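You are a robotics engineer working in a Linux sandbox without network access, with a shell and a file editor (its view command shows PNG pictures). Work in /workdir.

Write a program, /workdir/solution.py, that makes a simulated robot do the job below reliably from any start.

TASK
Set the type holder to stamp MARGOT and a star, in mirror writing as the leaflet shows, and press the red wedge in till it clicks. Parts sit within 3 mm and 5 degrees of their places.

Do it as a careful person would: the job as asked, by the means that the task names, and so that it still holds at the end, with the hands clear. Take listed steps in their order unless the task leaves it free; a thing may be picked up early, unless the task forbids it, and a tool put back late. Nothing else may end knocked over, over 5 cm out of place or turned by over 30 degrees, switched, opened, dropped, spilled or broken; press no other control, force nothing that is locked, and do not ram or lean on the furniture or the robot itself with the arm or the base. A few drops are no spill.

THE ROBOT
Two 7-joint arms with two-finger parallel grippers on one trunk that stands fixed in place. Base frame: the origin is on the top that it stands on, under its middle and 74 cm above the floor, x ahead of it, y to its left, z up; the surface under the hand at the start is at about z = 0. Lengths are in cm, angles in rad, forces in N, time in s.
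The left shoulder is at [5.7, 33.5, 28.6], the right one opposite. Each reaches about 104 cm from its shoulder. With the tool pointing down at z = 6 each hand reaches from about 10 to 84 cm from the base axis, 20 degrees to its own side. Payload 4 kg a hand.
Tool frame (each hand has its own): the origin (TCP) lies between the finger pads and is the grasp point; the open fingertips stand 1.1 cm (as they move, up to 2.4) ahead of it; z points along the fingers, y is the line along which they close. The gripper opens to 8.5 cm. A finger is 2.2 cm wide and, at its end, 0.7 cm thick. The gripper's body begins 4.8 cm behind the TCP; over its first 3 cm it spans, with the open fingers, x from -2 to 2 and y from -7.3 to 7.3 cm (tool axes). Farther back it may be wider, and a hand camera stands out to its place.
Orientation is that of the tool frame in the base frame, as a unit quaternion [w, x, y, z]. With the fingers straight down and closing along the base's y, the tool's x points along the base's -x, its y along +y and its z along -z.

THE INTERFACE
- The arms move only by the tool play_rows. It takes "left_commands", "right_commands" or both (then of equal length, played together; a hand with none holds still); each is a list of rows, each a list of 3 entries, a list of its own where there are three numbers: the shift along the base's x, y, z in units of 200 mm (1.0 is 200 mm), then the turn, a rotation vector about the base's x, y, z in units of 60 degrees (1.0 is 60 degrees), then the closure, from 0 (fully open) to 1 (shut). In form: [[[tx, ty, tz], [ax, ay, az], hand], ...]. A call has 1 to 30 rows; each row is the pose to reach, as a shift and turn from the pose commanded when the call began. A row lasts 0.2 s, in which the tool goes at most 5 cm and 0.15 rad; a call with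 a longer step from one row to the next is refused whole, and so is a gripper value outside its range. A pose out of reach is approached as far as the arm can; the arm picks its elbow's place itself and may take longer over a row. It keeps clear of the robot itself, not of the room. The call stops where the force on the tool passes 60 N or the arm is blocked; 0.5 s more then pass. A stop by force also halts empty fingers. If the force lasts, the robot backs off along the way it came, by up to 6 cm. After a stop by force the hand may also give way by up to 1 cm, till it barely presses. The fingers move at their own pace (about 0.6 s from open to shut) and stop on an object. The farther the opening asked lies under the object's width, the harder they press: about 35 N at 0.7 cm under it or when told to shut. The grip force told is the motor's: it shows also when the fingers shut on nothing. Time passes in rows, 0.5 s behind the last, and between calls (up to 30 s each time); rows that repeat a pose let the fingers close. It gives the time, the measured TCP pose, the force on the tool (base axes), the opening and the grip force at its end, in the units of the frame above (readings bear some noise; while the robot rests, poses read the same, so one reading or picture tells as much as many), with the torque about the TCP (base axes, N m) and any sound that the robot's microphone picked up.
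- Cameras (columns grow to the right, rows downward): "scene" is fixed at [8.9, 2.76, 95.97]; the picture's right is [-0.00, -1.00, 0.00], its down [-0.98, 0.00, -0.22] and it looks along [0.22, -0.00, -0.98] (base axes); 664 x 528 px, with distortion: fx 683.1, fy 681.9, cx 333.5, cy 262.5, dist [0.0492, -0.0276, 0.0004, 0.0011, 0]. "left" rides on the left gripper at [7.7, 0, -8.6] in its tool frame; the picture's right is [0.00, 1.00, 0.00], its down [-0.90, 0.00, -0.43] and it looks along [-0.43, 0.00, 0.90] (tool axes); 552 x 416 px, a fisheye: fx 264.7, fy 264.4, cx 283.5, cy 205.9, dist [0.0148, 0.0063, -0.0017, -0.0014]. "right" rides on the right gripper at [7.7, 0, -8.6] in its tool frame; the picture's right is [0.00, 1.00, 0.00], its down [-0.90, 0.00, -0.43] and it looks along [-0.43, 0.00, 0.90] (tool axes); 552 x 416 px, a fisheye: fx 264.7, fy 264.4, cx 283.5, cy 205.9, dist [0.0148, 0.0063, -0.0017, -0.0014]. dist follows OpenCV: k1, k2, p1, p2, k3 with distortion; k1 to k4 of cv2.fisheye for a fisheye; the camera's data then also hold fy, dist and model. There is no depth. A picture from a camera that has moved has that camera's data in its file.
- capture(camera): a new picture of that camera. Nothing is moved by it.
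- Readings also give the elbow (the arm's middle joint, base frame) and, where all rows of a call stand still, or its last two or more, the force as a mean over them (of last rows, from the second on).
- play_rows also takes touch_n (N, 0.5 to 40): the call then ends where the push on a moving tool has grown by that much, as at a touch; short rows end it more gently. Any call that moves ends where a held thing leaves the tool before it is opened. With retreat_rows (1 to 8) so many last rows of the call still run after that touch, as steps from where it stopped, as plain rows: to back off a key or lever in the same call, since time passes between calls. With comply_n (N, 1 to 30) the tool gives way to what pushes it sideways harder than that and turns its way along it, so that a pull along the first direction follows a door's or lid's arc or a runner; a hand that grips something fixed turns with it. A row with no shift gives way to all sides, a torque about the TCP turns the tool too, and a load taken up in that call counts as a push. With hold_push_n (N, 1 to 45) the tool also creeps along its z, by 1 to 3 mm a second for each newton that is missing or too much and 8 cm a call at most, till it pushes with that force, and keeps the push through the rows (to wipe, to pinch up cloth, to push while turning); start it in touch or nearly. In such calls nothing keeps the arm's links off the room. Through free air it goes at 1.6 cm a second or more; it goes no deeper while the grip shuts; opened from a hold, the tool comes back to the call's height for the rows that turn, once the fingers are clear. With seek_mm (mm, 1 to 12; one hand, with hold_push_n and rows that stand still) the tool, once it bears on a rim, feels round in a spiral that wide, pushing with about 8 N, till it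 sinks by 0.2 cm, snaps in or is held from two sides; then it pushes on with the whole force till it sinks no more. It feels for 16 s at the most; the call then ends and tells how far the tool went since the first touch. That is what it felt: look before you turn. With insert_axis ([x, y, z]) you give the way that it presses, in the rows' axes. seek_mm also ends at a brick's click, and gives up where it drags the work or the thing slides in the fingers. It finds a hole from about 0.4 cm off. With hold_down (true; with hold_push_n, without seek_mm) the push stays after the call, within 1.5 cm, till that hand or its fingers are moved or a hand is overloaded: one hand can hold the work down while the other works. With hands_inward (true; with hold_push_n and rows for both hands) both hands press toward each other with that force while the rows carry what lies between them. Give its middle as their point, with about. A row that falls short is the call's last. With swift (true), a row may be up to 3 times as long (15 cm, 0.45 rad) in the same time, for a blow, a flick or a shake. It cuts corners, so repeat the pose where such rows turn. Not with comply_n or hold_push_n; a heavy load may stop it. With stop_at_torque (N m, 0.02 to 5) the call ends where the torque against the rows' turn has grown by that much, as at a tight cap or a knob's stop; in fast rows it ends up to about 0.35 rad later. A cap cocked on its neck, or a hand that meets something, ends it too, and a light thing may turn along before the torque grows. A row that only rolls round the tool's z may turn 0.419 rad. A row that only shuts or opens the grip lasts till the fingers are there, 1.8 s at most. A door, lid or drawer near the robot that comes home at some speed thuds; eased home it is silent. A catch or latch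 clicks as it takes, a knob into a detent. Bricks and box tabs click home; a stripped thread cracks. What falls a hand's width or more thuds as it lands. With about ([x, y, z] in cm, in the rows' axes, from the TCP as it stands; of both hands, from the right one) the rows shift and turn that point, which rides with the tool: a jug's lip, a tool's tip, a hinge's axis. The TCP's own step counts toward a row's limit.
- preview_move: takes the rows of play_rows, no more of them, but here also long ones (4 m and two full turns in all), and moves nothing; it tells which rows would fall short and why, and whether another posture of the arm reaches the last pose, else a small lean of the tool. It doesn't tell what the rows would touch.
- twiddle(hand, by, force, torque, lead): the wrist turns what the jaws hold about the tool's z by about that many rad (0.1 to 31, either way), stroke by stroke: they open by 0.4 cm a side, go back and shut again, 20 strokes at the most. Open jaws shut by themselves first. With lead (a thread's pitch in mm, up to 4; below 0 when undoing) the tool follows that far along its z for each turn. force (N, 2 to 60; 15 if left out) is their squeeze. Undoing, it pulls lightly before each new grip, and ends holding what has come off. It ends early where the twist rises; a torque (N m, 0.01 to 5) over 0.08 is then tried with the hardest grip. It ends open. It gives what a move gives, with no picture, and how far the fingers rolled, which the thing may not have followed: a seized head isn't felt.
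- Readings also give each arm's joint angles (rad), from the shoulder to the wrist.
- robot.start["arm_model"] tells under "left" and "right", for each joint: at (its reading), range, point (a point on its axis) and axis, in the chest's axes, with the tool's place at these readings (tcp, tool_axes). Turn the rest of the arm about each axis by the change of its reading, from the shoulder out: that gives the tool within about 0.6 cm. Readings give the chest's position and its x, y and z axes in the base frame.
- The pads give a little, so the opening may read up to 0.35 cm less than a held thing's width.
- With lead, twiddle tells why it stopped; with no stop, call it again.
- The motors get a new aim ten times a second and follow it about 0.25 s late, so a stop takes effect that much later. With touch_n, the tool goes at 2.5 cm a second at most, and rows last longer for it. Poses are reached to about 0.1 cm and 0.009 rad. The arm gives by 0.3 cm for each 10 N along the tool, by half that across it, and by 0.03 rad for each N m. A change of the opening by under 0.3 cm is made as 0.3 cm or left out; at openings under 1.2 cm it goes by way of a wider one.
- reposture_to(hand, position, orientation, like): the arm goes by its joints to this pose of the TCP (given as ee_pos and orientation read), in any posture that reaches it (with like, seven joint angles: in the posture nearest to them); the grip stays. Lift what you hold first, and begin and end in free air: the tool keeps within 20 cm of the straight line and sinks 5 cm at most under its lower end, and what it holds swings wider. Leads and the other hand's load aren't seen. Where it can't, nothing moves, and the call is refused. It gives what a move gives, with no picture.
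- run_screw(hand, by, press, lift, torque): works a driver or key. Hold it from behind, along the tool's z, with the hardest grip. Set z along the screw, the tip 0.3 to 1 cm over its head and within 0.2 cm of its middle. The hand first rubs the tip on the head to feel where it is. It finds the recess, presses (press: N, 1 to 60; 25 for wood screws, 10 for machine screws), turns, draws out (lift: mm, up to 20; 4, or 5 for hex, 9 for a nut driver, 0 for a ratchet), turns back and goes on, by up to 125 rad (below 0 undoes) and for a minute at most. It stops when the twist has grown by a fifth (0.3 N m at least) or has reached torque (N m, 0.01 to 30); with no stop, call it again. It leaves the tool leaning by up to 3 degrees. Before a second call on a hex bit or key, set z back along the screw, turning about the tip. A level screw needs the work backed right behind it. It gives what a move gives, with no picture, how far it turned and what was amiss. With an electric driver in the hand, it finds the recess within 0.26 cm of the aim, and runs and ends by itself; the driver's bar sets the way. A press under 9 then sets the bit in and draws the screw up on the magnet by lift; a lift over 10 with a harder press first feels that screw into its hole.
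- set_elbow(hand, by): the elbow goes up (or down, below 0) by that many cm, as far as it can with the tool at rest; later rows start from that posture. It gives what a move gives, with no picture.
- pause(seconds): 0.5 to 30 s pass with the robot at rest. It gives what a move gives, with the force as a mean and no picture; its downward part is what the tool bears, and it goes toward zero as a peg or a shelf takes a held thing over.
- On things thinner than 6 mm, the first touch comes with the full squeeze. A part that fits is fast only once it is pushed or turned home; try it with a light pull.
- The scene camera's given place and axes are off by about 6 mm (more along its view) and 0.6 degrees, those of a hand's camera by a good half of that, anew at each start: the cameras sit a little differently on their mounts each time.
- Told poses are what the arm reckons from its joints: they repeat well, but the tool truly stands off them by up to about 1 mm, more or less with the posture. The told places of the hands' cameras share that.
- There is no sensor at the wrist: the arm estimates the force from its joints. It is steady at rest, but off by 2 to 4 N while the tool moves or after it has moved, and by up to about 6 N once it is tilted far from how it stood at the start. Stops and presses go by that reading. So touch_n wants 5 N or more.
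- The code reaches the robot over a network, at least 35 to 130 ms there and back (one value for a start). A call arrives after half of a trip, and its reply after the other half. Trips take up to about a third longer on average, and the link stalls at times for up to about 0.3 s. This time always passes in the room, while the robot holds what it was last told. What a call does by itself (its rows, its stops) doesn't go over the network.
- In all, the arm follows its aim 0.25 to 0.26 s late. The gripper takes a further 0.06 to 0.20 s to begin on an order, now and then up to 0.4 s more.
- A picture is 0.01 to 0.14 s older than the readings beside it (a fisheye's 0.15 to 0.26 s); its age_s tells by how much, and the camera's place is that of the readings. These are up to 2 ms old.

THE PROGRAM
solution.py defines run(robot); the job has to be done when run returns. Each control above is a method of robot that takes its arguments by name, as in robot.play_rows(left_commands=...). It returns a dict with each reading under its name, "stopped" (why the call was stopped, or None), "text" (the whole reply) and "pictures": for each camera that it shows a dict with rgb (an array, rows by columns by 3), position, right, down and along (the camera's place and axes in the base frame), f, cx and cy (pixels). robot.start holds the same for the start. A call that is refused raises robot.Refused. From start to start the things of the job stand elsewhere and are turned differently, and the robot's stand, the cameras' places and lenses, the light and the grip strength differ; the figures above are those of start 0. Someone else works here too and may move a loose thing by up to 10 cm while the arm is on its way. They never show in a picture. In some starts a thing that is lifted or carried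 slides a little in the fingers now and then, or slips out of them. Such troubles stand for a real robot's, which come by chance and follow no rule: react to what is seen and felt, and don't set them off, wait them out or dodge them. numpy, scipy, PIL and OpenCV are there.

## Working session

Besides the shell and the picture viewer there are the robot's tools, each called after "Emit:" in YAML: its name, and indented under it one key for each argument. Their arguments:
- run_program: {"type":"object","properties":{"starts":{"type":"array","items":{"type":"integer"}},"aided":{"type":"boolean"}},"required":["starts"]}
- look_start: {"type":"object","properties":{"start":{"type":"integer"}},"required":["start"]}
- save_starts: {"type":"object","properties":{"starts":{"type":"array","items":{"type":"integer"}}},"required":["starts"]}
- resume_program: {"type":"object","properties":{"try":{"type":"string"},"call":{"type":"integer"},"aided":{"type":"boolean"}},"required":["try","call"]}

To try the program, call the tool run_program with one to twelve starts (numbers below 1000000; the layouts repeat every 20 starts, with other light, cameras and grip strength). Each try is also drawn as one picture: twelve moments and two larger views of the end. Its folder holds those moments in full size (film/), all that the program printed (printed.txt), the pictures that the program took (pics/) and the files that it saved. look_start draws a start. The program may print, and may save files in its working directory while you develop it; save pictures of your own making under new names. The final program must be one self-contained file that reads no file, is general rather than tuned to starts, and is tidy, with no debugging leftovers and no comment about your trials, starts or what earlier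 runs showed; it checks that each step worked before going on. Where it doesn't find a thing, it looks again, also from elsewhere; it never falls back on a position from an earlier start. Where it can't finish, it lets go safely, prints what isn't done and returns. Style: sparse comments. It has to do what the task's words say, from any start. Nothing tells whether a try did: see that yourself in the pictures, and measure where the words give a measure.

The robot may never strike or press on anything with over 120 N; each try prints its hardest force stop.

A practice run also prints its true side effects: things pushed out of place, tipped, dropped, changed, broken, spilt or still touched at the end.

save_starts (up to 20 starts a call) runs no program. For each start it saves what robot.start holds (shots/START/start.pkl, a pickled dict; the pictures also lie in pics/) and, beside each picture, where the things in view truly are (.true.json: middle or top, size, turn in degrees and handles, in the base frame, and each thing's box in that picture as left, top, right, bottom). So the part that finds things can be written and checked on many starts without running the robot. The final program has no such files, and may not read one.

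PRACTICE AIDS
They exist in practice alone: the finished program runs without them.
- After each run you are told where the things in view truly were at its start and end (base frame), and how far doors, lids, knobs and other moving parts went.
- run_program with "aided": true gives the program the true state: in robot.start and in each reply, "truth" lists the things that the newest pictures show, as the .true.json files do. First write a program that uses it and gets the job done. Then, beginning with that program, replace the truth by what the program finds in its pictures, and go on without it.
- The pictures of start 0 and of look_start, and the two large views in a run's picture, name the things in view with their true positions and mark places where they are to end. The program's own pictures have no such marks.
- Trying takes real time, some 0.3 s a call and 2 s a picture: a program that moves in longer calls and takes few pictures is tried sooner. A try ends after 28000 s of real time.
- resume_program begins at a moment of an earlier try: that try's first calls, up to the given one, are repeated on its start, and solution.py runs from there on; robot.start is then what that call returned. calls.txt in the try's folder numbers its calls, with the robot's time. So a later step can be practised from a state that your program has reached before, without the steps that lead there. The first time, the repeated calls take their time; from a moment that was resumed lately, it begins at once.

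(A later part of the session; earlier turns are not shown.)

```bash
cd /workdir; ls; ls src dev; wc -l src/*; cat src/a_base.py src/b_body.py src/c_view.py src/d_room.py
```

```text
dev
pics
runs
shots
solution.py
src
start0
dev:
a.png
b.png
build.py
geo.py
kin0.py
lib0.py
lib1.py
m0.png
m12.png
m18.png
m6.png
pics.py
sol.py
t1.py
t10.py
t11.py
t12.py
t2.py
t3.py
t4.py
t5.py
t6.py
t7.py
t8.py
t9.py
truth.py

src:
a_base.py
b_body.py
c_view.py
d_room.py
e_fit.py
f_find.py
g_move.py
h_table.py
i_job.py
   81 src/a_base.py
   72 src/b_body.py
   77 src/c_view.py
   57 src/d_room.py
  169 src/e_fit.py
  172 src/f_find.py
  213 src/g_move.py
  130 src/h_table.py
  515 src/i_job.py
 1486 total
"""Set a type holder for "MARGOT" and a star, in mirror writing, and lock the row with the red wedge.

Lengths are in cm and angles in rad. A pose is a Pose(p, R) in the base frame.
"""
from collections import namedtuple
from itertools import product

import cv2
import numpy as np
from scipy import ndimage
from scipy.spatial.transform import Rotation

# The leaflet's order, from the handle on.
ROW = ['spacer', 'star', 'T', 'O', 'G', 'R', 'A', 'M', 'spacer', 'wedge']
TYPE_WIDTH = dict(star=2.2, T=1.4, O=2.0, G=1.8, R=1.6, A=1.9, M=2.3, K=1.6, L=1.3)
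SIZE = {name: np.array([width, 2.2, 2.5]) for name, width in TYPE_WIDTH.items()}
SIZE.update(spacer=np.array([1.2, 2.2, 2.2]), wedge=np.array([1.4, 2.8, 2.2]))
REVERSIBLE = ('spacer', 'O', 'wedge')
RELIEF, CHAMFER = 0.13, 0.2

# The holder's frame lies on the table under the channel's handle end; x runs along the channel.
CHANNEL, POCKET, END_WALL, HALF_WIDTH = 17.2, 16.5, 0.8, 2.1
FLOOR, RIM = 0.8, 2.0

X, Y, Z = np.eye(3)
RNG = np.random.default_rng(0)


class Trouble(Exception):
    """A step did not work and has to be planned anew."""


class Pose(namedtuple('Pose', 'p R')):
    def __matmul__(self, other):
        return Pose(self.p + self.R @ other.p, self.R @ other.R)

    def inverse(self):
        return Pose(-self.R.T @ self.p, self.R.T)

    def at(self, points):
        return self.p + np.asarray(points) @ self.R.T

    def shifted(self, by):
        return Pose(self.p + by, self.R)

    def raised_to(self, z):
        return self.shifted(max(z - self.p[2], 0) * Z)


def turn(vector):
    return Rotation.from_rotvec(vector).as_matrix()


def turn_between(start, end):
    return Rotation.from_matrix(end @ np.swapaxes(start, -1, -2)).as_rotvec()


def unit(v):
    return v / np.maximum(np.linalg.norm(v, axis=-1, keepdims=True), 1e-9)


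def bearing(v):
    return np.arctan2(v[1], v[0])


def flat_pose(x, y, z, yaw):
    return Pose(np.array([x, y, z], float), turn(yaw * Z))


def hand_axes(heading, tilt=0.0):
    """Fingers down, the camera looking toward heading; a positive tilt lifts the camera."""
    return turn(heading * Z) @ turn(tilt * Y) @ np.diag([-1.0, 1.0, -1.0])


def fingertip(opening):
    """How far the fingertips stand ahead of the TCP."""
    return np.sqrt(5.7 ** 2 - (opening / 2 - 0.6) ** 2) - 3.32


def extent(name, R):
    return np.abs(R) @ SIZE[name]


def hand_balls(opening):
    """The gripper as balls (x, y, z, radius) in the tool frame."""
    y, z = opening / 2, fingertip(opening)
    finger = [(x, y + 0.35, z - 0.38, 0.38) for x in (-0.75, 0, 0.75)]
    finger += [(x, y + 0.4, z - 1.4, 0.55) for x in (-0.6, 0.6)]
    finger += [(x, y + 0.65, z - 2.7, 0.8) for x in (-0.5, 0.5)]
    finger += [(x, 0.5 * y + 1.0, z - 5.4, 1.3) for x in (-0.9, 0.9)]
    finger += [(0, y + 1.6, z - 4.5, 1.6), (0, 0.6 * y + 3.7, 0.6 * z - 5.2, 1.6), (0, 0.3 * y + 4.9, -5.5, 1.5),
               (0, 5.8, -7.0, 1.7), (0, 3.4, -8.0, 2.4), (5, 2.2, -17, 3.0)]
    middle = [(0, 0, -8, 3.2), (0, 0, -11.5, 4.0), (8.2, 0, -9.7, 2.2), (5.5, 0, -12, 2.0), (0, 0, -16, 4.5)]
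    return np.array(finger + [(a, -b, c, r) for a, b, c, r in finger] + middle)


class Chain:
    """An arm's kinematics, for many postures at once."""
    LINKS = [(1, 3, 0.4, 6.0), (1, 3, 0.6, 6.0), (1, 3, 0.8, 6.0), (1, 3, 1.0, 7.5), (3, 5, 0.25, 5.5),
             (3, 5, 0.5, 5.0), (3, 5, 0.75, 5.0), (3, 5, 1.0, 6.0), (5, 6, 0.35, 5.0), (5, 6, 0.65, 4.5)]

    def __init__(self, start, side):
        model = start['arm_model'][side]
        chest = Pose(np.array(start['chest position']), np.array(start['chest axes']).T)
        self.zero = np.array(model['at'])
        self.low, self.high = np.array(model['range']).T
        self.points = chest.at(model['point'])
        self.axes = unit(np.array(model['axis']) @ chest.R.T)
        self.cross = np.cross(np.eye(3), self.axes[:, None])
        self.tool = chest @ Pose(np.array(model['tcp']), np.array(model['tool_axes']).T)
        self.column = np.array([[*self.points[1, :2], z, 6.5] for z in (3, 9, 15, 21, 28.5)])

    def forward(self, q):
        angle = (q - self.zero)[:, :, None, None]
        turns = np.eye(3) + np.sin(angle) * self.cross + (1 - np.cos(angle)) * (self.cross @ self.cross)
        R, shift, joints, axes = np.tile(np.eye(3), (len(q), 1, 1)), 0, [], []
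        for i, point in enumerate(self.points):
            joints.append(R @ point + shift)
            axes.append(R @ self.axes[i])
            R = R @ turns[:, i]
            shift = joints[-1] - R @ point
        return R @ self.tool.p + shift, R @ self.tool.R, np.stack(joints, 1), np.stack(axes, 1)

    def toward(self, q, pose, steps, damping=1e-6):
        """Least joint motion to the pose, which is also how the controller follows rows."""
        for _ in range(steps):
            p, R, joints, axes = self.forward(q)
            J = np.concatenate([np.cross(axes, p[:, None] - joints) / 100, axes], 2)
            error = np.concatenate([(pose.p - p) / 100, turn_between(R, pose.R)], 1)
            dq = (J @ np.linalg.solve(J.transpose(0, 2, 1) @ J + damping * np.eye(6), error[..., None]))[..., 0]
            q = q + dq / np.maximum(np.abs(dq).max(1, keepdims=True) / 0.6, 1)
        return q, np.linalg.norm(error, axis=1)

    def postures(self, pose, near):
        seeds = RNG.uniform([-2.6, 0.2, -2.6, 0.8, -1.5, 0.6, -3], [2.6, 1.4, 2.6, 2.3, 1.5, 1.9, 3], (60, 7))
        seeds[:24] = near + np.linspace(0, 1, 24)[:, None] * RNG.normal(0, 0.8, (24, 7))
        q, error = self.toward(seeds, pose, 22, 1e-4)
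        q = (q + np.pi) % (2 * np.pi) - np.pi
        return q[(error < 1e-3) & self.comfortable(q)]

    def comfortable(self, q):
        within = np.all((q > self.low + 0.05) & (q < self.high - 0.05), -1)
        return within & (q[..., 3] > 0.45) & (np.abs(q[..., 5]) > 0.25)

    def balls(self, q, hand):
        p, R, joints, _ = self.forward(q)
        links = np.stack([joints[:, a] * (1 - s) + joints[:, b] * s for a, b, s, _ in self.LINKS], 1)
        centres = np.concatenate([links, p[:, None] + hand[:, :3] @ R.transpose(0, 2, 1)], 1)
        return centres, np.r_[[link[3] for link in self.LINKS], hand[:, 3]]

    def body(self, q, opening):
        centres, radii = self.balls(q[None], hand_balls(opening))
        return np.vstack([np.c_[centres[0], radii], self.column])


def mast_balls(camera):
    """The robot's middle stand, with the pole that carries the scene camera."""
    foot = np.array([0, 0, 9.5])
    top = camera if camera[2] > 60 else foot + 90 * Z
    balls = [(*(foot + s * (top - foot)), 2.6) for s in np.linspace(0, 1, 32)] + [(*camera, 8.0)]
    balls += [(3.2 * np.cos(a), 3.2 * np.sin(a), 2.2, 2.6) for a in np.arange(0, 6.2, 0.7)]
    balls += [(x, y, 8.0, 2.1) for x in np.arange(-11, 6.5, 2.1) for y in (-1.6, 1.6)]
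    return np.array(balls)


class View:
    """A camera's picture. mount is that camera's correction (shift, turn), in its own axes."""

    def __init__(self, picture, mount, hiders):
        self.picture, self.mount = picture, mount
        self.rgb = cv2.GaussianBlur(picture['rgb'].astype(np.float32), (0, 0), 0.6)
        self.told = Pose(np.array(picture['position']),
                         np.stack([picture[k] for k in ('right', 'down', 'along')], 1))
        rows, columns = self.rgb.shape[:2]
        self.clear = np.zeros((rows, columns), np.uint8)
        cv2.circle(self.clear, (round(picture['cx']), round(picture['cy'])), round(1.04 * picture['f']), 1, -1)
        self.clear[:3] = self.clear[-3:] = self.clear[:, :3] = self.clear[:, -3:] = 0
        around = np.linspace(0, 2 * np.pi, 16, endpoint=False)[:, None]
        for ball in hiders:
            ray = ball[:3] - self.told.p
            distance = np.linalg.norm(ray)
            if distance > 1.2 * ball[3] and ray @ self.told.R[:, 2] > -ball[3]:
                a = unit(np.cross(ray, self.told.R[:, 1] + 0.01))
                ring = (np.cos(around) * a + np.sin(around) * np.cross(unit(ray), a)) * 1.1 * ball[3]
                cv2.fillConvexPoly(self.clear, self.pixels(ball[:3] + ring).round().astype(np.int32), 0)

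    @property
    def camera(self):
        return self.told @ Pose(self.mount[:3], turn(self.mount[3:]))

    def pixels(self, points):
        c, k = self.picture, [float(v) for v in self.picture['dist']]
        camera = self.camera
        local = ((points - camera.p) @ camera.R).astype(np.float32)
        radius = np.hypot(local[..., 0], local[..., 1]) + 1e-9
        angle = np.arctan2(radius, local[..., 2])
        if c['model'] != 'fisheye':
            angle, k = np.tan(np.minimum(angle, 1.2)), [k[0], k[1], k[4], 0]
        square = np.minimum(angle * angle, 2.0)
        scale = angle * (1 + square * (k[0] + square * (k[1] + square * (k[2] + square * k[3])))) / radius
        return local[..., :2] * scale[..., None] * np.float32([c['f'], c['fy']]) + np.float32([c['cx'], c['cy']])

    def read(self, image, points, how):
        pixels = self.pixels(points)
        values = cv2.remap(image, pixels.reshape(len(points), -1, 2), None, how)
        return values.reshape(pixels.shape[:-1] + image.shape[2:])

    def colours(self, points):
        return self.read(self.rgb, points, cv2.INTER_CUBIC)

    def shows(self, points):
        return self.read(self.clear, points, cv2.INTER_NEAREST) > 0

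    def detail(self, points):
        """Pixels per cm on a level surface there."""
        ray = self.camera.p - points
        return self.picture['f'] * ray[..., 2] / np.sum(ray * ray, -1)

    def at_height(self, point, z):
        ray = point - self.camera.p
        return point + ray * (z - point[2]) / ray[2]


def level_grid(x0, x1, y0, y1, pitch, z):
    x, y = np.meshgrid(np.arange(x0, x1, pitch), np.arange(y0, y1, pitch), indexing='ij')
    return np.stack([x, y, np.full_like(x, z, dtype=float)], -1)


def morph(image, how, size):
    return cv2.morphologyEx(image, how, np.ones((size, size), np.uint8))


def box_gaps(pose, size, points):
    outside = np.abs((points - pose.p) @ pose.R) - size / 2
    return np.linalg.norm(np.maximum(outside, 0), axis=-1) + np.minimum(outside.max(-1), 0)


class Room:
    """The walls beside and behind the table and the leaflets that lean on it, as pictures show them."""
    PITCH, WALL_GAP, LEAN, LEAFLET_TOP = 0.5, 3.2, 0.5, 27.0

    def __init__(self):
        self.grid = level_grid(-10, 90, -80, 80, self.PITCH, 0)
        self.free = self.grid[..., 0] < 30
        self.wood = np.zeros_like(self.free)
        self.votes = np.zeros(self.free.shape)

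    def add(self, view):
        shown = view.shows(self.grid) & (view.detail(self.grid) > 1.5)
        red, green, blue = np.moveaxis(view.colours(self.grid), -1, 0)
        wood = shown & (red > 1.5 * blue) & (green > 0.67 * red) & (green < 0.9 * red) & (red > 45)
        wood = morph(wood.astype(np.uint8), cv2.MORPH_OPEN, 7) > 0
        if wood.sum() < 200:
            return
        paper = ((blue > 1.45 * np.median(blue[wood])) | ~shown).astype(np.uint8)
        paper = morph(morph(paper, cv2.MORPH_CLOSE, 5), cv2.MORPH_OPEN, 15)
        self.free |= (paper == 0) & (morph(wood.astype(np.uint8), cv2.MORPH_CLOSE, 15) > 0)
        self.votes += shown * np.where(paper, -1, 1)
        self.wood |= wood & (self.grid[..., 0] > 15)

    def settle(self):
        if not self.wood.any():
            raise Trouble('the table is not to be seen')
        x, y, _ = self.grid[self.wood].T
        self.right, self.back = y.min() - self.WALL_GAP, x.max() + self.WALL_GAP
        blocked = ~self.free & (self.votes <= 0) & (self.grid[..., 1] > y.min() + 2)
        self.blocked = np.logical_or.accumulate(morph(blocked.astype(np.uint8), cv2.MORPH_OPEN, 9) > 0, 0)
        distance = ndimage.distance_transform_edt
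        self.gaps = (distance(~self.blocked) - distance(self.blocked)) * self.PITCH

    def leaflet_gap(self, points):
        x, y, z = np.moveaxis(points - self.grid[0, 0], -1, 0)
        cells = np.array([x - self.LEAN * np.minimum(z, self.LEAFLET_TOP), y]) / self.PITCH
        beside = ndimage.map_coordinates(self.gaps, cells.reshape(2, -1), order=1, mode='nearest')
        return np.maximum(0.9 * beside.reshape(z.shape), z - self.LEAFLET_TOP)

    def wall_gap(self, points):
        return np.minimum(points[..., 1] - self.right, self.back - points[..., 0])

    def in_sight(self, eye, points):
        """Whether no leaflet covers these points, seen from eye."""
        shown = self.leaflet_gap(points) > -0.5
        for z in (5, 10, 15, 20, 26):
            if z < eye[2]:
                share = (z - points[..., 2:]) / (eye[2] - points[..., 2:])
                shown &= self.leaflet_gap(points + share * (eye - points)) > 0
        return shown
```

```bash
cd /workdir; cat src/e_fit.py src/f_find.py
```

```text
def arc(x, y, rx, ry, start, end):
    angles = np.radians(np.linspace(start, end, 20))
    return list(zip(x + rx * np.cos(angles), y + ry * np.sin(angles)))


# The mirrored letters' centre lines on the types' faces.
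TALL, STAR_MIDDLE = 0.665, np.array([0, -0.088, 0])
STROKES = dict(
    T=[[(-0.385, TALL), (0.385, TALL)], [(0, TALL), (0, -TALL)]],
    O=[arc(0, 0, 0.695, TALL, 0, 360)],
    G=[arc(0, 0, 0.535, TALL, 134, -160) + [(-0.53, -0.06), (-0.06, -0.06)]],
    R=[[(0.47, -TALL), (0.47, TALL)] + arc(0.01, 0.303, 0.44, 0.362, 90, 270) + [(0.47, -0.06)],
       [(-0.01, -0.06), (-0.47, -TALL)]],
    A=[[(-0.615, -TALL), (0, TALL), (0.615, -TALL)], [(-0.4, -0.27), (0.4, -0.27)]],
    M=[[(-0.815, -TALL), (-0.815, TALL), (0, -0.335), (0.815, TALL), (0.815, -TALL)]],
    K=[[(0.47, -TALL), (0.47, TALL)], [(0.47, -0.1), (-0.47, TALL)], [(0.12, 0.15), (-0.47, -TALL)]],
    L=[[(0.315, TALL), (0.315, -TALL), (-0.315, -TALL)]])


def draw_glyph(name):
    image = np.zeros((301, 301), np.uint8)
    if name == 'star':
        angles = np.pi / 2 + np.arange(10) * np.pi / 5
        outline = np.tile([0.92, 0.38], 5)[:, None] * np.c_[np.cos(angles), np.sin(angles)] + STAR_MIDDLE[:2]
        cv2.fillPoly(image, [(150.5 + 100 * outline).astype(np.int32)], 1)
    else:
        cv2.polylines(image, [(150.5 + 100 * np.array(line)).astype(np.int32) for line in STROKES[name]], False, 1, 29)
    return cv2.GaussianBlur(image.astype(np.float32), (0, 0), 7)


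GLYPHS = {name: draw_glyph(name) for name in TYPE_WIDTH}


def ink(name, points):
    return ndimage.map_coordinates(GLYPHS[name], 150 + 100 * points[:, 1::-1].T, order=1)


def brightness(colours):
    return colours[..., 0] + colours[..., 1]


def glyph_probe(name):
    """Points on a type's face, and the function that rates their colours."""
    half = SIZE[name] / 2
    face = level_grid(0.12 - half[0], half[0] - 0.1, -0.98, 1, 0.098, half[2]).reshape(-1, 3)
    pattern = ink(name, face)
    pattern = unit(pattern - pattern.mean())

    def rate(colours):
        values = brightness(colours)
        return unit(values - values.mean(1, keepdims=True)) @ pattern

    return face, rate


def straddles(view, pose, edges):
    """Pairs of points on both sides of the edges, about a pixel away; the first lies left of its edge."""
    edges = np.array(edges, float)
    along = edges[:, 1] - edges[:, 0]
    points = edges[:, :1] + np.linspace(0.12, 0.88, 7)[:, None] * along[:, None]
    rays = pose.inverse().at(view.camera.p) - points
    aside = unit(np.cross(rays, along[:, None])) * np.linalg.norm(rays, axis=-1, keepdims=True) / view.picture['f']
    return np.stack([points + aside, points - aside], 2)


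def body_edges(name, eye):
    """The edges of a part's body that show from eye, in its own frame."""
    x, y, z = SIZE[name] / 2
    top = z - RELIEF * (name in TYPE_WIDTH)
    foot = [(-x, -z), (x, -z)]
    if name == 'wedge':
        foot = [(-x, CHAMFER - z), (CHAMFER - x, -z), (x - CHAMFER, -z), (x, CHAMFER - z)]
    corners = np.array([(a, 0, c) for a, c in foot + [(x, top), (-x, top)]])
    following = np.roll(corners, -1, 0)
    facing = np.sum(np.cross(Y, following - corners) * (eye - corners), 1) > 0
    edges = [(a - y * Y, a + y * Y) for a, shown in zip(corners, facing | np.roll(facing, 1)) if shown]
    for side in (-1, 1):
        edges += [(a + side * y * Y, b + side * y * Y) for a, b, shown in zip(corners, following, facing)
                  if shown or side * eye[1] > y]
    return np.array(edges)


def body_probe(view, name, pose):
    edges = body_edges(name, pose.inverse().at(view.camera.p))
    weights = np.sqrt(np.linalg.norm(edges[:, 1] - edges[:, 0], axis=1))

    def rate(colours):
        steps = np.linalg.norm((colours[..., 0, :] - colours[..., 1, :]).mean(2), axis=-1)
        return np.sqrt(steps + 4) @ weights / weights.sum() - 2

    return straddles(view, pose, edges), rate


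def holder_edges(view, pose):
    """The pieces of the rim's outline that show, run so that the metal lies to the left, and which are ends."""
    marks = np.linspace(-END_WALL, CHANNEL + END_WALL, 13)
    outline = [(x, -HALF_WIDTH) for x in marks] + [(marks[-1], y) for y in (-0.7, 0.7)]
    outline += [(x, HALF_WIDTH) for x in marks[::-1]] + [(marks[0], y) for y in (0.7, -0.7)]
    outline = np.c_[outline, np.full(len(outline), RIM)]
    following = np.roll(outline, -1, 0)
    pairs = straddles(view, pose, np.stack([outline, following], 1))
    shown = view.shows(pose.at(pairs)).all((1, 2))
    return pairs[shown], (outline[:, 0] == following[:, 0])[shown]


def rate_rim(colours):
    steps = (colours[..., 0, 2] - colours[..., 1, 2]).mean(2)
    return (np.sqrt(np.maximum(steps, -4) + 4) - 2).mean(1)


def fit(view, pose, probe, spread, axes=np.eye(3), rounds=8, first=500):
    """The best-rated pose nearby, and its rating. spread: three shifts and three turns, in axes."""
    points, rate = probe
    if not len(points):
        return pose, 0.0
    offsets = (points.reshape(-1, 3) @ pose.R.T).astype(np.float32)

    def rating(moves):
        turns = turn(moves[:, 3:] @ axes.T).astype(np.float32)
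        placed = (pose.p + moves[:, :3] @ axes.T)[:, None] + offsets @ turns.transpose(0, 2, 1)
        return rate(view.colours(placed).reshape(len(moves), *points.shape))

    spread = np.array(spread, float)
    best, shape = np.zeros(6), np.diag(spread)
    for count in [first] + [120] * (rounds - 1):
        moves = best + RNG.standard_normal((count, len(shape))) @ shape
        moves[0] = best
        ratings = rating(moves)
        order = np.argsort(-ratings)
        best = moves[order[0]]
        shape = np.vstack([0.3 * shape, (moves[order[1:12]] - best) / 4])
    return Pose(pose.p + axes @ best[:3], turn(axes @ best[3:]) @ pose.R), float(ratings.max())


def on_level(shift, yaw):
    return [shift, shift, 0, 0, 0, yaw]


def fit_body(view, name, pose, shift, yaw):
    pose, _ = fit(view, pose, body_probe(view, name, pose), on_level(shift, yaw), rounds=4)
    return fit(view, pose, body_probe(view, name, pose), on_level(0.05, 0.03), rounds=5)


def fit_holder(view, pose, shift):
    """The holder's pose, how well its sides or its ends match (the worse), and how many edges show."""
    for scale in (shift, 0.05):
        pairs, ends = holder_edges(view, pose)
        if ends.sum() < 2 or (~ends).sum() < 2:
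            return pose, 0.0, 0
        middle = Pose(pairs[~ends, ..., 0].mean() * X, np.eye(3))
        pose, sides = fit(view, pose @ middle, (pairs[~ends] - middle.p, rate_rim), [0, scale, 0, 0, 0, scale / 10],
                          pose.R, rounds=6, first=300)
        pose, end = fit(view, pose @ middle.inverse(), (pairs[ends], rate_rim), [scale, 0, 0, 0, 0, 0], pose.R,
                        rounds=2, first=100)
    return pose, min(sides, 1.5 * end), len(pairs)


def fingers_middle(view, hand, opening):
    """Where along the tool's y the middle between the two grey finger faces appears."""
    across = np.arange(-320, 321) / 100
    faces = np.array([[(1.1, y, z) for y in across] for z in np.linspace(-1, 1.2, 14)])
    profile = np.log(view.colours(hand.at(faces)).sum(-1).mean(0) + 5)
    rise = np.r_[np.zeros(4), profile[8:] - profile[:-8], np.zeros(4)]
    middle, inner = np.meshgrid(np.arange(280, 361), round(50 * opening) + np.arange(2, 20))
    outer = inner + 53
    score = rise[middle + inner] - rise[middle - inner] + rise[middle - outer] - rise[middle + outer]
    return across[middle.flat[score.argmax()]]


class Thing:
    def __init__(self, name, pose, rating=0.0, detail=0.0):
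        self.name, self.pose, self.rating, self.detail = name, pose, rating, detail
        self.mark, self.studied = object(), False

    @property
    def upright(self):
        return self.pose.R[2, 2] > 0.9


class GlyphBank:
    """All glyphs at all turns, for normalised correlation with square patches."""
    PITCH, REACH = 0.125, 10

    def __init__(self):
        edge = (self.REACH + 0.5) * self.PITCH
        patch = level_grid(-self.REACH * self.PITCH, edge, -self.REACH * self.PITCH, edge, self.PITCH, 0).reshape(-1, 3)
        self.kinds = list(product(TYPE_WIDTH, np.radians(np.arange(0, 360, 10))))
        masks, patterns = [], []
        for name, yaw in self.kinds:
            face = patch @ turn(yaw * Z)
            mask, pattern = np.all(np.abs(face) < SIZE[name] / 2 - 0.08, 1), ink(name, face)
            masks.append(mask)
            patterns.append(unit(mask * (pattern - pattern[mask].mean())))
        self.masks, self.patterns = np.float32(masks).T, np.float32(patterns).T

    def match(self, patches):
        spread = patches ** 2 @ self.masks - (patches @ self.masks) ** 2 / self.masks.sum(0)
        return patches @ self.patterns / np.sqrt(spread + 100 * self.masks.sum(0))


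BANK = GlyphBank()


class Map:
    """A picture laid flat at one height."""

    def __init__(self, view, room, pitch, z):
        x, y, height = view.camera.p
        reach = height + 14
        self.view, self.pitch = view, pitch
        self.grid = level_grid(max(x - reach, -6), min(x + reach, room.back - 3), max(y - reach, room.right + 2),
                               min(y + reach, 46), pitch, z)
        self.rgb = view.colours(self.grid)
        in_sight = room.in_sight(view.camera.p, self.grid[::4, ::4]).repeat(4, 0).repeat(4, 1)
        self.usable = view.shows(self.grid) & in_sight[:len(self.grid), :self.grid.shape[1]]

    def blobs(self, mask, least, most):
        count, labels, stats, _ = cv2.connectedComponentsWithStats((mask & self.usable).astype(np.uint8))
        return [self.grid[labels == i] for i in range(1, count) if least < stats[i, 4] * self.pitch ** 2 < most]


def find_types(view, room, z=2.5):
    flat = Map(view, room, BANK.PITCH, z)
    light = brightness(flat.rgb)
    strokes = morph(light, cv2.MORPH_TOPHAT, 9) / (light + 20) * (flat.rgb[..., 0] > 1.25 * flat.rgb[..., 2])
    whole = morph(flat.usable.astype(np.uint8), cv2.MORPH_ERODE, 17) > 0
    cells = np.argwhere((cv2.blur(np.float32(strokes > 0.2), (13, 13)) > 0.14) & whole & (view.detail(flat.grid) > 4))
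    if not len(cells):
        return []
    side = 2 * BANK.REACH + 1
    patches = np.lib.stride_tricks.sliding_window_view(np.pad(light, BANK.REACH, 'edge'), (side, side))
    ratings = np.vstack([BANK.match(patches[tuple(some.T)].reshape(len(some), -1))
                         for some in np.array_split(cells, len(cells) // 4000 + 1)])
    places, best, found = flat.grid[tuple(cells.T)], ratings.max(1), []
    while best.max() > 0.7:
        i = best.argmax()
        distance = np.linalg.norm(places - places[i], axis=1)
        best[distance < 1.5] = 0
        near = np.flatnonzero(distance < 0.5)
        by_name = ratings[near].reshape(len(near), len(TYPE_WIDTH), -1)
        rivals = []
        for n in np.argsort(-by_name.max((0, 2)))[:2]:
            cell, k = np.unravel_index(by_name[:, n].argmax(), by_name[:, n].shape)
            name, yaw = BANK.kinds[n * by_name.shape[2] + k]
            pose = flat_pose(*places[near[cell], :2], z - SIZE[name][2] / 2, yaw)
            if not rivals or by_name[cell, n, k] > rivals[0].rating - 0.2:
                pose, rating = fit(view, pose, glyph_probe(name), on_level(0.05, 0.06), rounds=4)
                rivals.append(Thing(name, pose, rating, view.detail(places[i])))
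        found.append(max(rivals, key=lambda thing: thing.rating))
    return [thing for thing in found if thing.rating > 0.84]


def resting_poses(name, yaw):
    """The ways in which a block can rest that look different."""
    turns = [np.eye(3), turn(-np.pi / 2 * Y)] + [turn(np.pi / 2 * X)] * (name != 'spacer')
    return [Pose(extent(name, R)[2] / 2 * Z, turn(yaw * Z) @ R) for R in turns]


def top_colour(view, name, pose):
    top = pose.p + extent(name, pose.R)[2] / 2 * Z
    return view.colours(top + level_grid(-0.3, 0.4, -0.3, 0.4, 0.15, 0)).mean((0, 1))


def is_block(view, name, pose, rating):
    red, green, blue = top_colour(view, name, pose)
    return (rating > 4.8 and blue > 0.76 * red) if name == 'spacer' else (rating > 3.2 and red > 1.6 * green)


def fit_block(view, name, blob):
    """The resting pose whose edges suit the picture best, at a patch of the part's colour."""
    centre = blob.mean(0)
    guesses = []
    for yaw in np.radians(np.arange(0, 180, 15)):
        for pose in resting_poses(name, yaw):
            pose = Pose(view.at_height(centre, 1.4 * pose.p[2]) * [1, 1, 0] + pose.p, pose.R)
            pose, rating = fit(view, pose, body_probe(view, name, pose), on_level(0.3, 0.08), rounds=1, first=150)
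            guesses.append((rating, pose))
    guesses.sort(key=lambda guess: -guess[0])
    pose, rating = max((fit_body(view, name, pose, 0.1, 0.08) for _, pose in guesses[:4]), key=lambda f: f[1])
    return Thing(name, pose, rating, view.detail(pose.p))


def find_blocks(view, room):
    flat = Map(view, room, 0.2, 1.6)
    red, green, blue = np.moveaxis(flat.rgb, -1, 0)
    table = np.median(blue[flat.usable])
    white = (blue > 1.5 * table) & (blue > 0.7 * red)
    scarlet = (red > 2.1 * green) & (red > 40) & (blue > 0.55 * green)
    found = []
    for name, mask, least, most in (('spacer', white, 1.3, 11), ('wedge', scarlet, 3, 16)):
        for blob in flat.blobs(mask & (view.detail(flat.grid) > 3.5), least, most):
            corners = blob.mean(0) + 1.5 * np.array([[X, -X, Y, -Y]])
            if np.ptp(blob, axis=0).max() < 5.5 and view.shows(corners).all():
                found.append(fit_block(view, name, blob))
    return [thing for thing in found if is_block(view, thing.name, thing.pose, thing.rating)]


def find_holder(view, room):
    flat = Map(view, room, 0.4, RIM)
    red, green, blue = np.moveaxis(flat.rgb, -1, 0)
    metal = np.float32(np.clip(blue / np.median(blue[flat.usable]) - 1.1, 0, 0.5) * 2 * flat.usable)
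    brown = np.float32((red > 1.42 * green) & (red < 2.4 * green) & flat.usable)
    around = level_grid(-20, 20.1, -20, 20.1, 0.4, 0)
    guesses = []
    for yaw in np.radians(np.arange(0, 360, 5)):
        u, v = np.moveaxis((around @ turn(yaw * Z))[..., :2], -1, 0)
        beyond = np.maximum(np.abs(u) - CHANNEL / 2 - END_WALL, np.abs(v) - HALF_WIDTH)
        rim, skirt = (beyond > -0.9) & (beyond < 0), (beyond > 0.5) & (beyond < 1.8)
        handle = (u > -19.4) & (u < -12) & (np.abs(v) < 0.8)
        score = sum(cv2.filter2D(image, -1, np.float32(kernel), borderType=cv2.BORDER_CONSTANT) for image, kernel in
                    ((metal, rim / rim.sum() - skirt / skirt.sum()), (brown, 0.5 * handle / handle.sum())))
        x, y, _ = flat.grid.reshape(-1, 3)[score.argmax()]
        guesses.append((score.max(), flat_pose(x, y, 0, yaw) @ Pose(-CHANNEL / 2 * X, np.eye(3))))
    pose, rating, edges = fit_holder(view, max(guesses, key=lambda guess: guess[0])[1], 0.2)
    handle = pose.at([[(x, 0, 1.3) for x in np.arange(-10, -3.5, 0.5)]])
    red, green, _ = view.colours(handle)[0].T
    if rating > 4 and edges >= 12 and np.mean((red > 1.38 * green) & view.shows(handle)) > 0.35:
        return Thing('holder', pose, rating, edges * view.detail(pose.at(CHANNEL / 2 * X)))
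    return None


def square_up(view, name, pose):
    """The star's and the O's glyphs don't tell how their bodies are turned; the bodies' edges do."""
    if name not in ('star', 'O'):
        return pose
    middle = Pose(STAR_MIDDLE * (name == 'star'), np.eye(3))
    turns = np.arange(5) * 0.4 * np.pi if name == 'star' else np.radians(np.arange(0, 180, 4))
    rated = []
    for angle in turns:
        guess = pose @ middle @ flat_pose(0, 0, 0, angle) @ middle.inverse()
        rated.append(fit(view, guess, body_probe(view, name, guess), on_level(0.004, 0.015), rounds=1, first=20))
    return max(rated, key=lambda f: f[1])[0]


def best_end(views, name, pose):
    """The wedge's pose or its reverse, whichever puts the chamfered foot where the pictures show it."""
    ends = [pose, Pose(pose.p, pose.R @ turn(np.pi * Y))]
    fits = [[fit_body(view, name, end, 0.12, 0.03) for view in views] for end in ends]
    return max(fits, key=lambda each: sum(rating for _, rating in each))[-1][0]
```

```bash
cd /workdir; cat src/g_move.py src/h_table.py
```

```text
def glide(start, goal, step=4.5, long_way=False, via=None):
    """Rows from start to goal; the roll about the tool's z may go the long way round."""
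    swing = np.cross(start.R[:, 2], goal.R[:, 2])
    swing = unit(swing) * np.arctan2(np.linalg.norm(swing), start.R[:, 2] @ goal.R[:, 2])
    roll = bearing((turn(swing) @ start.R).T @ goal.R[:, 0])
    roll -= long_way * np.copysign(2 * np.pi, roll)
    via = (start.p + goal.p) / 2 if via is None else via
    length = 2 * max(np.linalg.norm(via - start.p), np.linalg.norm(goal.p - via))
    count = int(np.ceil(max(length / step, np.hypot(np.linalg.norm(swing), roll) / 0.14, 1)))
    return [Pose((1 - s) ** 2 * start.p + 2 * s * (1 - s) * via + s * s * goal.p,
                 turn(s * swing) @ start.R @ turn(s * roll * Z)) for s in np.arange(1, count + 1) / count]


def through(poses, step=4.5):
    return [row for a, b in zip(poses, poses[1:]) for row in glide(a, b, step)]


class Arm:
    def __init__(self, robot, side):
        self.robot, self.side = robot, side
        self.chain = Chain(robot.start, side)
        self.mount = np.zeros(6)
        self.outward = np.sign(self.chain.points[1, 1])
        self.closure, self.load, self.parked, self.calibrated, self.heard = 0.0, None, False, False, []
        self.read(robot.start)
        self.aim = self.pose

    def read(self, reply):
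        w, x, y, z = reply[self.side + '_orientation']
        self.pose = Pose(np.array(reply[self.side + '_ee_pos']), Rotation.from_quat([x, y, z, w]).as_matrix())
        self.q = np.array(reply[self.side + '_joint angles'])
        self.opening = reply[self.side + '_opening']
        self.push = reply[self.side + '_ft_force'][2]
        if reply.get('heard'):
            self.heard.append(str(reply['heard']))

    @property
    def heading(self):
        return bearing(np.cross(self.pose.R[:, 1], Z))

    def body(self):
        return self.chain.body(self.q, self.opening)

    def play(self, poses, give=0.8, **options):
        """Runs the rows; returns why they ended early, or None."""
        for first in range(0, len(poses), 30):
            some = poses[first:first + 30]
            rows = [[((pose.p - self.aim.p) / 20).tolist(), (turn_between(self.aim.R, pose.R) * 3 / np.pi).tolist(),
                     self.closure] for pose in some]
            reply = self.robot.play_rows(**{self.side + '_commands': rows}, **options)
            self.read(reply)
            self.aim = some[-1]
            short = 'out of reach' in reply['text'] or np.linalg.norm(self.pose.p - self.aim.p) > give
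            if reply['stopped'] or short:
                self.aim = self.pose
                return reply['stopped'] or 'a row fell short'
        return None

    def move(self, goal, step=4.5, rest=0, give=0.8):
        stop = self.play(glide(self.aim, goal, step) + [goal] * rest, give)
        if stop:
            raise Trouble(stop)

    def feel(self, goal, step, force=7):
        """Moves toward goal until it touches something; returns whether it did."""
        stop = self.play(glide(self.aim, goal, step), touch_n=force)
        if stop and 'force' not in stop:
            raise Trouble(stop)
        return bool(stop)

    def repose(self, q):
        p, R, _, _ = self.chain.forward(q[None])
        x, y, z, w = Rotation.from_matrix(R[0]).as_quat().tolist()
        try:
            reply = self.robot.reposture_to(hand=self.side, position=p[0].tolist(), orientation=[w, x, y, z],
                                            like=q.tolist())
        except self.robot.Refused as refusal:
            return str(refusal)
        self.read(reply)
        self.aim = self.pose
        return reply['stopped'] or (None if np.abs(self.q - q).max() < 0.15 else 'another posture was taken')

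    def set_jaws(self, opening):
        self.closure = float(np.clip(1 - opening / 8.55, 0, 1))

    def jaws(self, opening, give=0.8):
        self.set_jaws(opening)
        self.play([self.aim], give)


# A pose to arrive at and those to follow from there, with the jaws' opening and the boxes to miss on them.
Visit = namedtuple('Visit', 'poses opening boxes')


class Planner:
    """Finds ways on which an arm keeps off the room, the rest of the robot and the things on the table."""
    HUB = np.array([30.0, 0, 0])

    def __init__(self, room, mast):
        self.room, self.mast = room, mast

    def gaps(self, arm, q, opening, boxes, other, load=None):
        hand = hand_balls(opening)
        if load is not None:
            hand = np.vstack([hand, [*load, 1.7]])
        centres, radii = arm.chain.balls(q, hand)
        links = len(Chain.LINKS)
        gaps = np.minimum(self.room.wall_gap(centres) - 1.2, self.room.leaflet_gap(centres) - 0.6)
        gaps = np.minimum(gaps, centres[..., 2] - np.where(np.arange(len(radii)) < links, 6, 0.1))
        for balls, margin, first in ((self.mast, 0.6, 0), (other, 2.0, 0), (arm.chain.column, 0.3, 2)):
            square = (centres ** 2).sum(-1)[..., None] - 2 * centres @ balls[:, :3].T + (balls[:, :3] ** 2).sum(-1)
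            nearest = (np.sqrt(np.abs(square)) - balls[:, 3]).min(-1) - margin
            gaps[:, first:] = np.minimum(gaps, nearest)[:, first:]
        upper_arm = np.linalg.norm(centres[:, links:, None] - centres[:, None, :4], axis=-1).min(-1) - 6.5
        gaps[:, links:] = np.minimum(gaps[:, links:], upper_arm)
        low = centres[..., 2] - radii < 7
        for pose, size in boxes:
            gaps[low] = np.minimum(gaps[low], box_gaps(pose, size, centres[low]))
        return gaps - radii

    def follow(self, arm, q, rows, scene, excuse=0.0):
        """Where postures q end after the rows, and whether they get there unharmed."""
        track, fine = [q], np.ones(len(q), bool)
        for pose in rows:
            q, error = arm.chain.toward(q, pose, 3)
            fine &= (error < 2e-3) & (np.abs(q - track[-1]).max(1) < 0.4)
            fine &= arm.chain.comfortable(q) | ~arm.chain.comfortable(track[0]) & (len(track) < 4)
            if not fine.any():
                return q, fine
            track.append(q)
        track = np.stack(track, 1)[fine]
        track = np.concatenate([track, (track[:, 1:] + track[:, :-1]) / 2], 1)
        clear = self.gaps(arm, track.reshape(-1, 7), *scene) >= excuse
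        fine[fine] = clear.reshape(len(track), -1).all(1)
        return q, fine

    def serves(self, arm, q, visit, other):
        return self.follow(arm, q, through(visit.poses, 1.5), (visit.opening, visit.boxes, other))[1]

    def postures(self, arm, visit, other, near):
        """Postures from which the visit works, the nearest first."""
        if np.linalg.norm(visit.poses[0].at(-31 * Z) - arm.chain.points[1]) > 73:
            return np.zeros((0, 7))
        q = arm.chain.postures(visit.poses[0], near)
        if len(q):
            q = q[self.gaps(arm, q, visit.opening, visit.boxes, other).min(1) >= 0]
        if len(q):
            q = q[self.serves(arm, q, visit, other)]
        return q[np.argsort(effort(q, near))]

    def route(self, arm, visit, boxes, other):
        """Legs to the visit: lists of rows, or postures to take by the joints."""
        scene = (max(visit.opening, arm.opening), boxes, other, arm.load)
        excuse = np.minimum(self.gaps(arm, arm.q[None], *scene) - 0.1, 0)
        start, goal = arm.aim, visit.poses[0]
        ways = []
        for height, long_way, hub in product((0, 13, 22, 34), (False, True), (False, True)):
            a, b = start.raised_to(height), goal.raised_to(height)
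            across = glide(a, b, long_way=long_way, via=self.HUB + (a.p + b.p) / 2 * Z if hub else None)
            ways.append(corner(start, a) + across + corner(b, goal))
        for rows in sorted(ways, key=len):
            q, fine = self.follow(arm, arm.q[None], rows, scene, excuse)
            if fine[0] and self.serves(arm, q, visit, other)[0]:
                return [rows]
        for height in (15, 26, 36):
            legs = self.route_by_joints(arm, visit, height, scene, excuse)
            if legs:
                return legs
        raise Trouble('there is no free way')

    def route_by_joints(self, arm, visit, height, scene, excuse):
        goal, other = visit.poses[0], scene[2]
        up, down = corner(arm.aim, arm.aim.raised_to(height)), corner(goal.raised_to(height), goal)
        start, fine = self.follow(arm, arm.q[None], up, scene, excuse)
        if not fine[0]:
            start, up = arm.q[None], []
        ends = self.postures(arm, Visit([goal.raised_to(height)] + visit.poses, *visit[1:]), other, start[0])
        if not len(ends):
            return None
        room_left = np.minimum(self.gaps(arm, ends, *scene)[:, :len(Chain.LINKS)].min(1), 4)
        ends = ends[np.argsort(effort(ends, start[0]) - 0.15 * room_left)][:8]
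        for end in ends:
            if self.swings(arm, start[0], end, scene, excuse):
                return [up, end, down]
        stops = []
        for _ in range(10):
            place = RNG.uniform([20, -20, 20], [42, 20, 45]) + 12 * arm.outward * Y
            stops += list(arm.chain.postures(Pose(place, hand_axes(RNG.uniform(0, 2 * np.pi))), start[0])[::6])
        pairs = sorted(product(stops, ends[:4]), key=lambda pair: effort(pair[0], start[0]) + effort(*pair))
        for stop, end in pairs[:150]:
            if self.swings(arm, stop, end, scene, 0) and self.swings(arm, start[0], stop, scene, excuse):
                return [up, stop, end, down]
        return None

    def swings(self, arm, start, end, scene, excuse):
        """Whether the straight way in joint angles is free, and one that reposture_to will take."""
        q = np.linspace(start, end, int(np.abs(end - start).max() / 0.05) + 2)
        p = arm.chain.forward(q)[0]
        if np.linalg.norm(p - np.linspace(p[0], p[-1], len(p)), axis=1).max() > 16 or \
                p[:, 2].min() < min(p[0, 2], p[-1, 2]) - 3.5:
            return False
        return bool(np.all(self.gaps(arm, q, *scene) >= excuse))


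def corner(start, end):
    return [start] + glide(start, end) + [end] if np.linalg.norm(end.p - start.p) > 0.01 else []


def effort(q, start):
    change = np.abs(q - start)
    return change.max(-1) + 0.2 * change.sum(-1)


def slot(index, gap=0.0):
    """The place of the row's part number index, in the holder's frame."""
    size = SIZE[ROW[index]]
    along = POCKET if ROW[index] == 'wedge' else sum(SIZE[name][0] for name in ROW[:index]) + size[0] / 2 + gap
    return flat_pose(along, 0, FLOOR + size[2] / 2, 0)


def apart(a, b):
    return float(np.linalg.norm((a - b)[:2]))


class Table:
    """What the pictures have told so far: the loose parts, the holder, and how the hands' cameras really sit."""

    def __init__(self, room):
        self.room, self.things, self.holder = room, [], None
        self.seen = np.zeros(room.grid.shape[:2])
        self.sightings, self.doubted, self.filled = [], [], 0

    def named(self, name):
        things = [thing for thing in self.things if thing.name == name]
        centre = self.holder.pose.p if self.holder else Planner.HUB
        return sorted(things, key=lambda thing: apart(thing.pose.p, centre) - 6 * min(thing.detail, 10))

    def missing(self):
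        wanted = ROW[self.filled:]
        names = {name for name in wanted if len(self.named(name)) < wanted.count(name)}
        return names | ({'holder'} if self.holder is None else set())

    def on_holder(self, view, point):
        if self.holder is None:
            return False
        x, y, _ = self.holder.pose.inverse().at(view.at_height(point, 2.6))
        return -4 < x < CHANNEL + 1.2 and abs(y) < HALF_WIDTH + 0.3

    def take_in(self, view, holder=False):
        """Updates the things from a picture and returns those that it shows."""
        if holder or self.holder is None:
            found = find_holder(view, self.room)
            if found and (self.holder is None or found.detail > 0.7 * self.holder.detail
                          or apart(found.pose.p, self.holder.pose.p) > 2):
                self.holder = found
                self.things = [thing for thing in self.things if not self.on_holder(view, thing.pose.p)]
        grid = self.room.grid + 2 * Z
        shown = view.shows(grid) & self.room.in_sight(view.camera.p, grid)
        self.seen = np.maximum(self.seen, view.detail(grid) * (morph(np.uint8(shown), cv2.MORPH_ERODE, 9) > 0))
        news = [new for new in find_types(view, self.room) + find_blocks(view, self.room)
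                if not self.on_holder(view, new.pose.p)]
        shown = [thing for thing in (self.merge(view, new) for new in news) if thing]
        for thing in shown:
            if thing.name in TYPE_WIDTH and thing.detail > 6 and thing.rating > 0.9:
                self.things = [other for other in self.things if other.name != thing.name or other in shown]
        self.adjust_cameras()
        return shown

    def merge(self, view, new):
        if new.detail < 10 and any(name == new.name and apart(new.pose.p, p) < 2 for name, p in self.doubted):
            return None
        old = next((thing for thing in self.things if apart(thing.pose.p, new.pose.p) < 1.6), None)
        if old and old.name != new.name:
            if old.detail > new.detail:
                return None
            self.things.remove(old)
            old = None
        if old is None:
            self.things.append(new)
        elif new.detail > 0.85 * old.detail and not old.studied:
            old.pose, old.rating, old.detail = new.pose, new.rating, new.detail
        if new.name in TYPE_WIDTH and new.detail > 5:
            mark = new.pose.at(SIZE[new.name][2] / 2 * Z + STAR_MIDDLE * (new.name == 'star'))
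            self.sightings.append(((old or new).mark, view, view.camera.inverse().at(mark)))
        return old or new

    def forget(self, thing):
        if thing in self.things:
            self.things.remove(thing)

    def adjust_cameras(self):
        """Corrects the cameras' mounts so that all sightings of each unmoved type agree."""
        if not self.sightings:
            return
        first, blocks, seen_at, sigmas = {}, [], [], []

        def columns(key, sigma):
            if key not in first:
                first[key] = len(sigmas)
                sigmas.extend(sigma)
            return slice(first[key], first[key] + len(sigma))

        for mark, view, local in self.sightings:
            ray = view.told.R @ local
            ray *= (2.5 - view.told.p[2]) / ray[2]
            flatten = (np.eye(3) - np.outer(ray, Z) / ray[2])[:2]
            effect = np.hstack([flatten @ view.told.R, flatten @ np.cross(view.told.R.T, ray).T])
            blocks.append([(columns(id(view.mount), [0.3] * 3 + [0.005] * 3), effect),
                           (columns(view, [0.04] * 3 + [0.0012] * 3), effect), (columns(mark, [1e3] * 2), -np.eye(2))])
            seen_at.append((view.told.p + ray)[:2])
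        A = np.zeros((len(blocks), 2, len(sigmas)))
        for row, entries in zip(A, blocks):
            for where, block in entries:
                row[:, where] = block
        seen_at, weights = np.array(seen_at), np.full(len(A), 1 / 0.05)
        for _ in range(4):
            weighted = (A * weights[:, None, None]).reshape(-1, len(sigmas))
            x = np.linalg.solve(weighted.T @ weighted + np.diag(np.array(sigmas) ** -2.0),
                                -weighted.T @ (seen_at * weights[:, None]).ravel())
            weights = 1 / np.hypot(0.05, 0.7 * np.linalg.norm(A @ x + seen_at, axis=1))
        for _, view, _ in self.sightings:
            view.mount[:] = x[columns(id(view.mount), [0] * 6)]

    def boxes(self, margin, but=None, holder=True):
        boxes = [(thing.pose, SIZE[thing.name]) for thing in self.things if thing is not but]
        if holder and self.holder:
            row = sum(SIZE[name][0] for name in ROW[:self.filled])
            for middle, size in (((CHANNEL / 2, 0, 1), (CHANNEL + 2 * END_WALL, 2 * HALF_WIDTH, RIM)),
                                 ((-6, 0, 1.1), (10.5, 1.9, 2.2)), ((row / 2, 0, 1.65), (row, 2.2, 3.3 * (row > 0)))):
                boxes.append((self.holder.pose @ flat_pose(*middle, 0), np.array(size)))
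        return [(pose, size + 2 * margin) for pose, size in boxes]

    def free_spots(self, thing):
        """Well-seen places with room around them, the nearest first."""
        spots = np.vstack([thing.pose.p * [1, 1, 0], level_grid(20, 44, -24, 25, 3, 0).reshape(-1, 3)])
        cells = np.clip(((spots - self.room.grid[0, 0]) / self.room.PITCH).astype(int)[:, :2], 0,
                        np.array(self.seen.shape) - 1)
        room = np.min([box_gaps(pose, size, spots + Z) for pose, size in self.boxes(0, thing)] +
                      [self.room.leaflet_gap(spots) - 4], 0)
        spots = spots[(room > 4) & (self.seen[tuple(cells.T)] > 4)]
        return spots[np.argsort(np.linalg.norm(spots - thing.pose.p, axis=1))]
```

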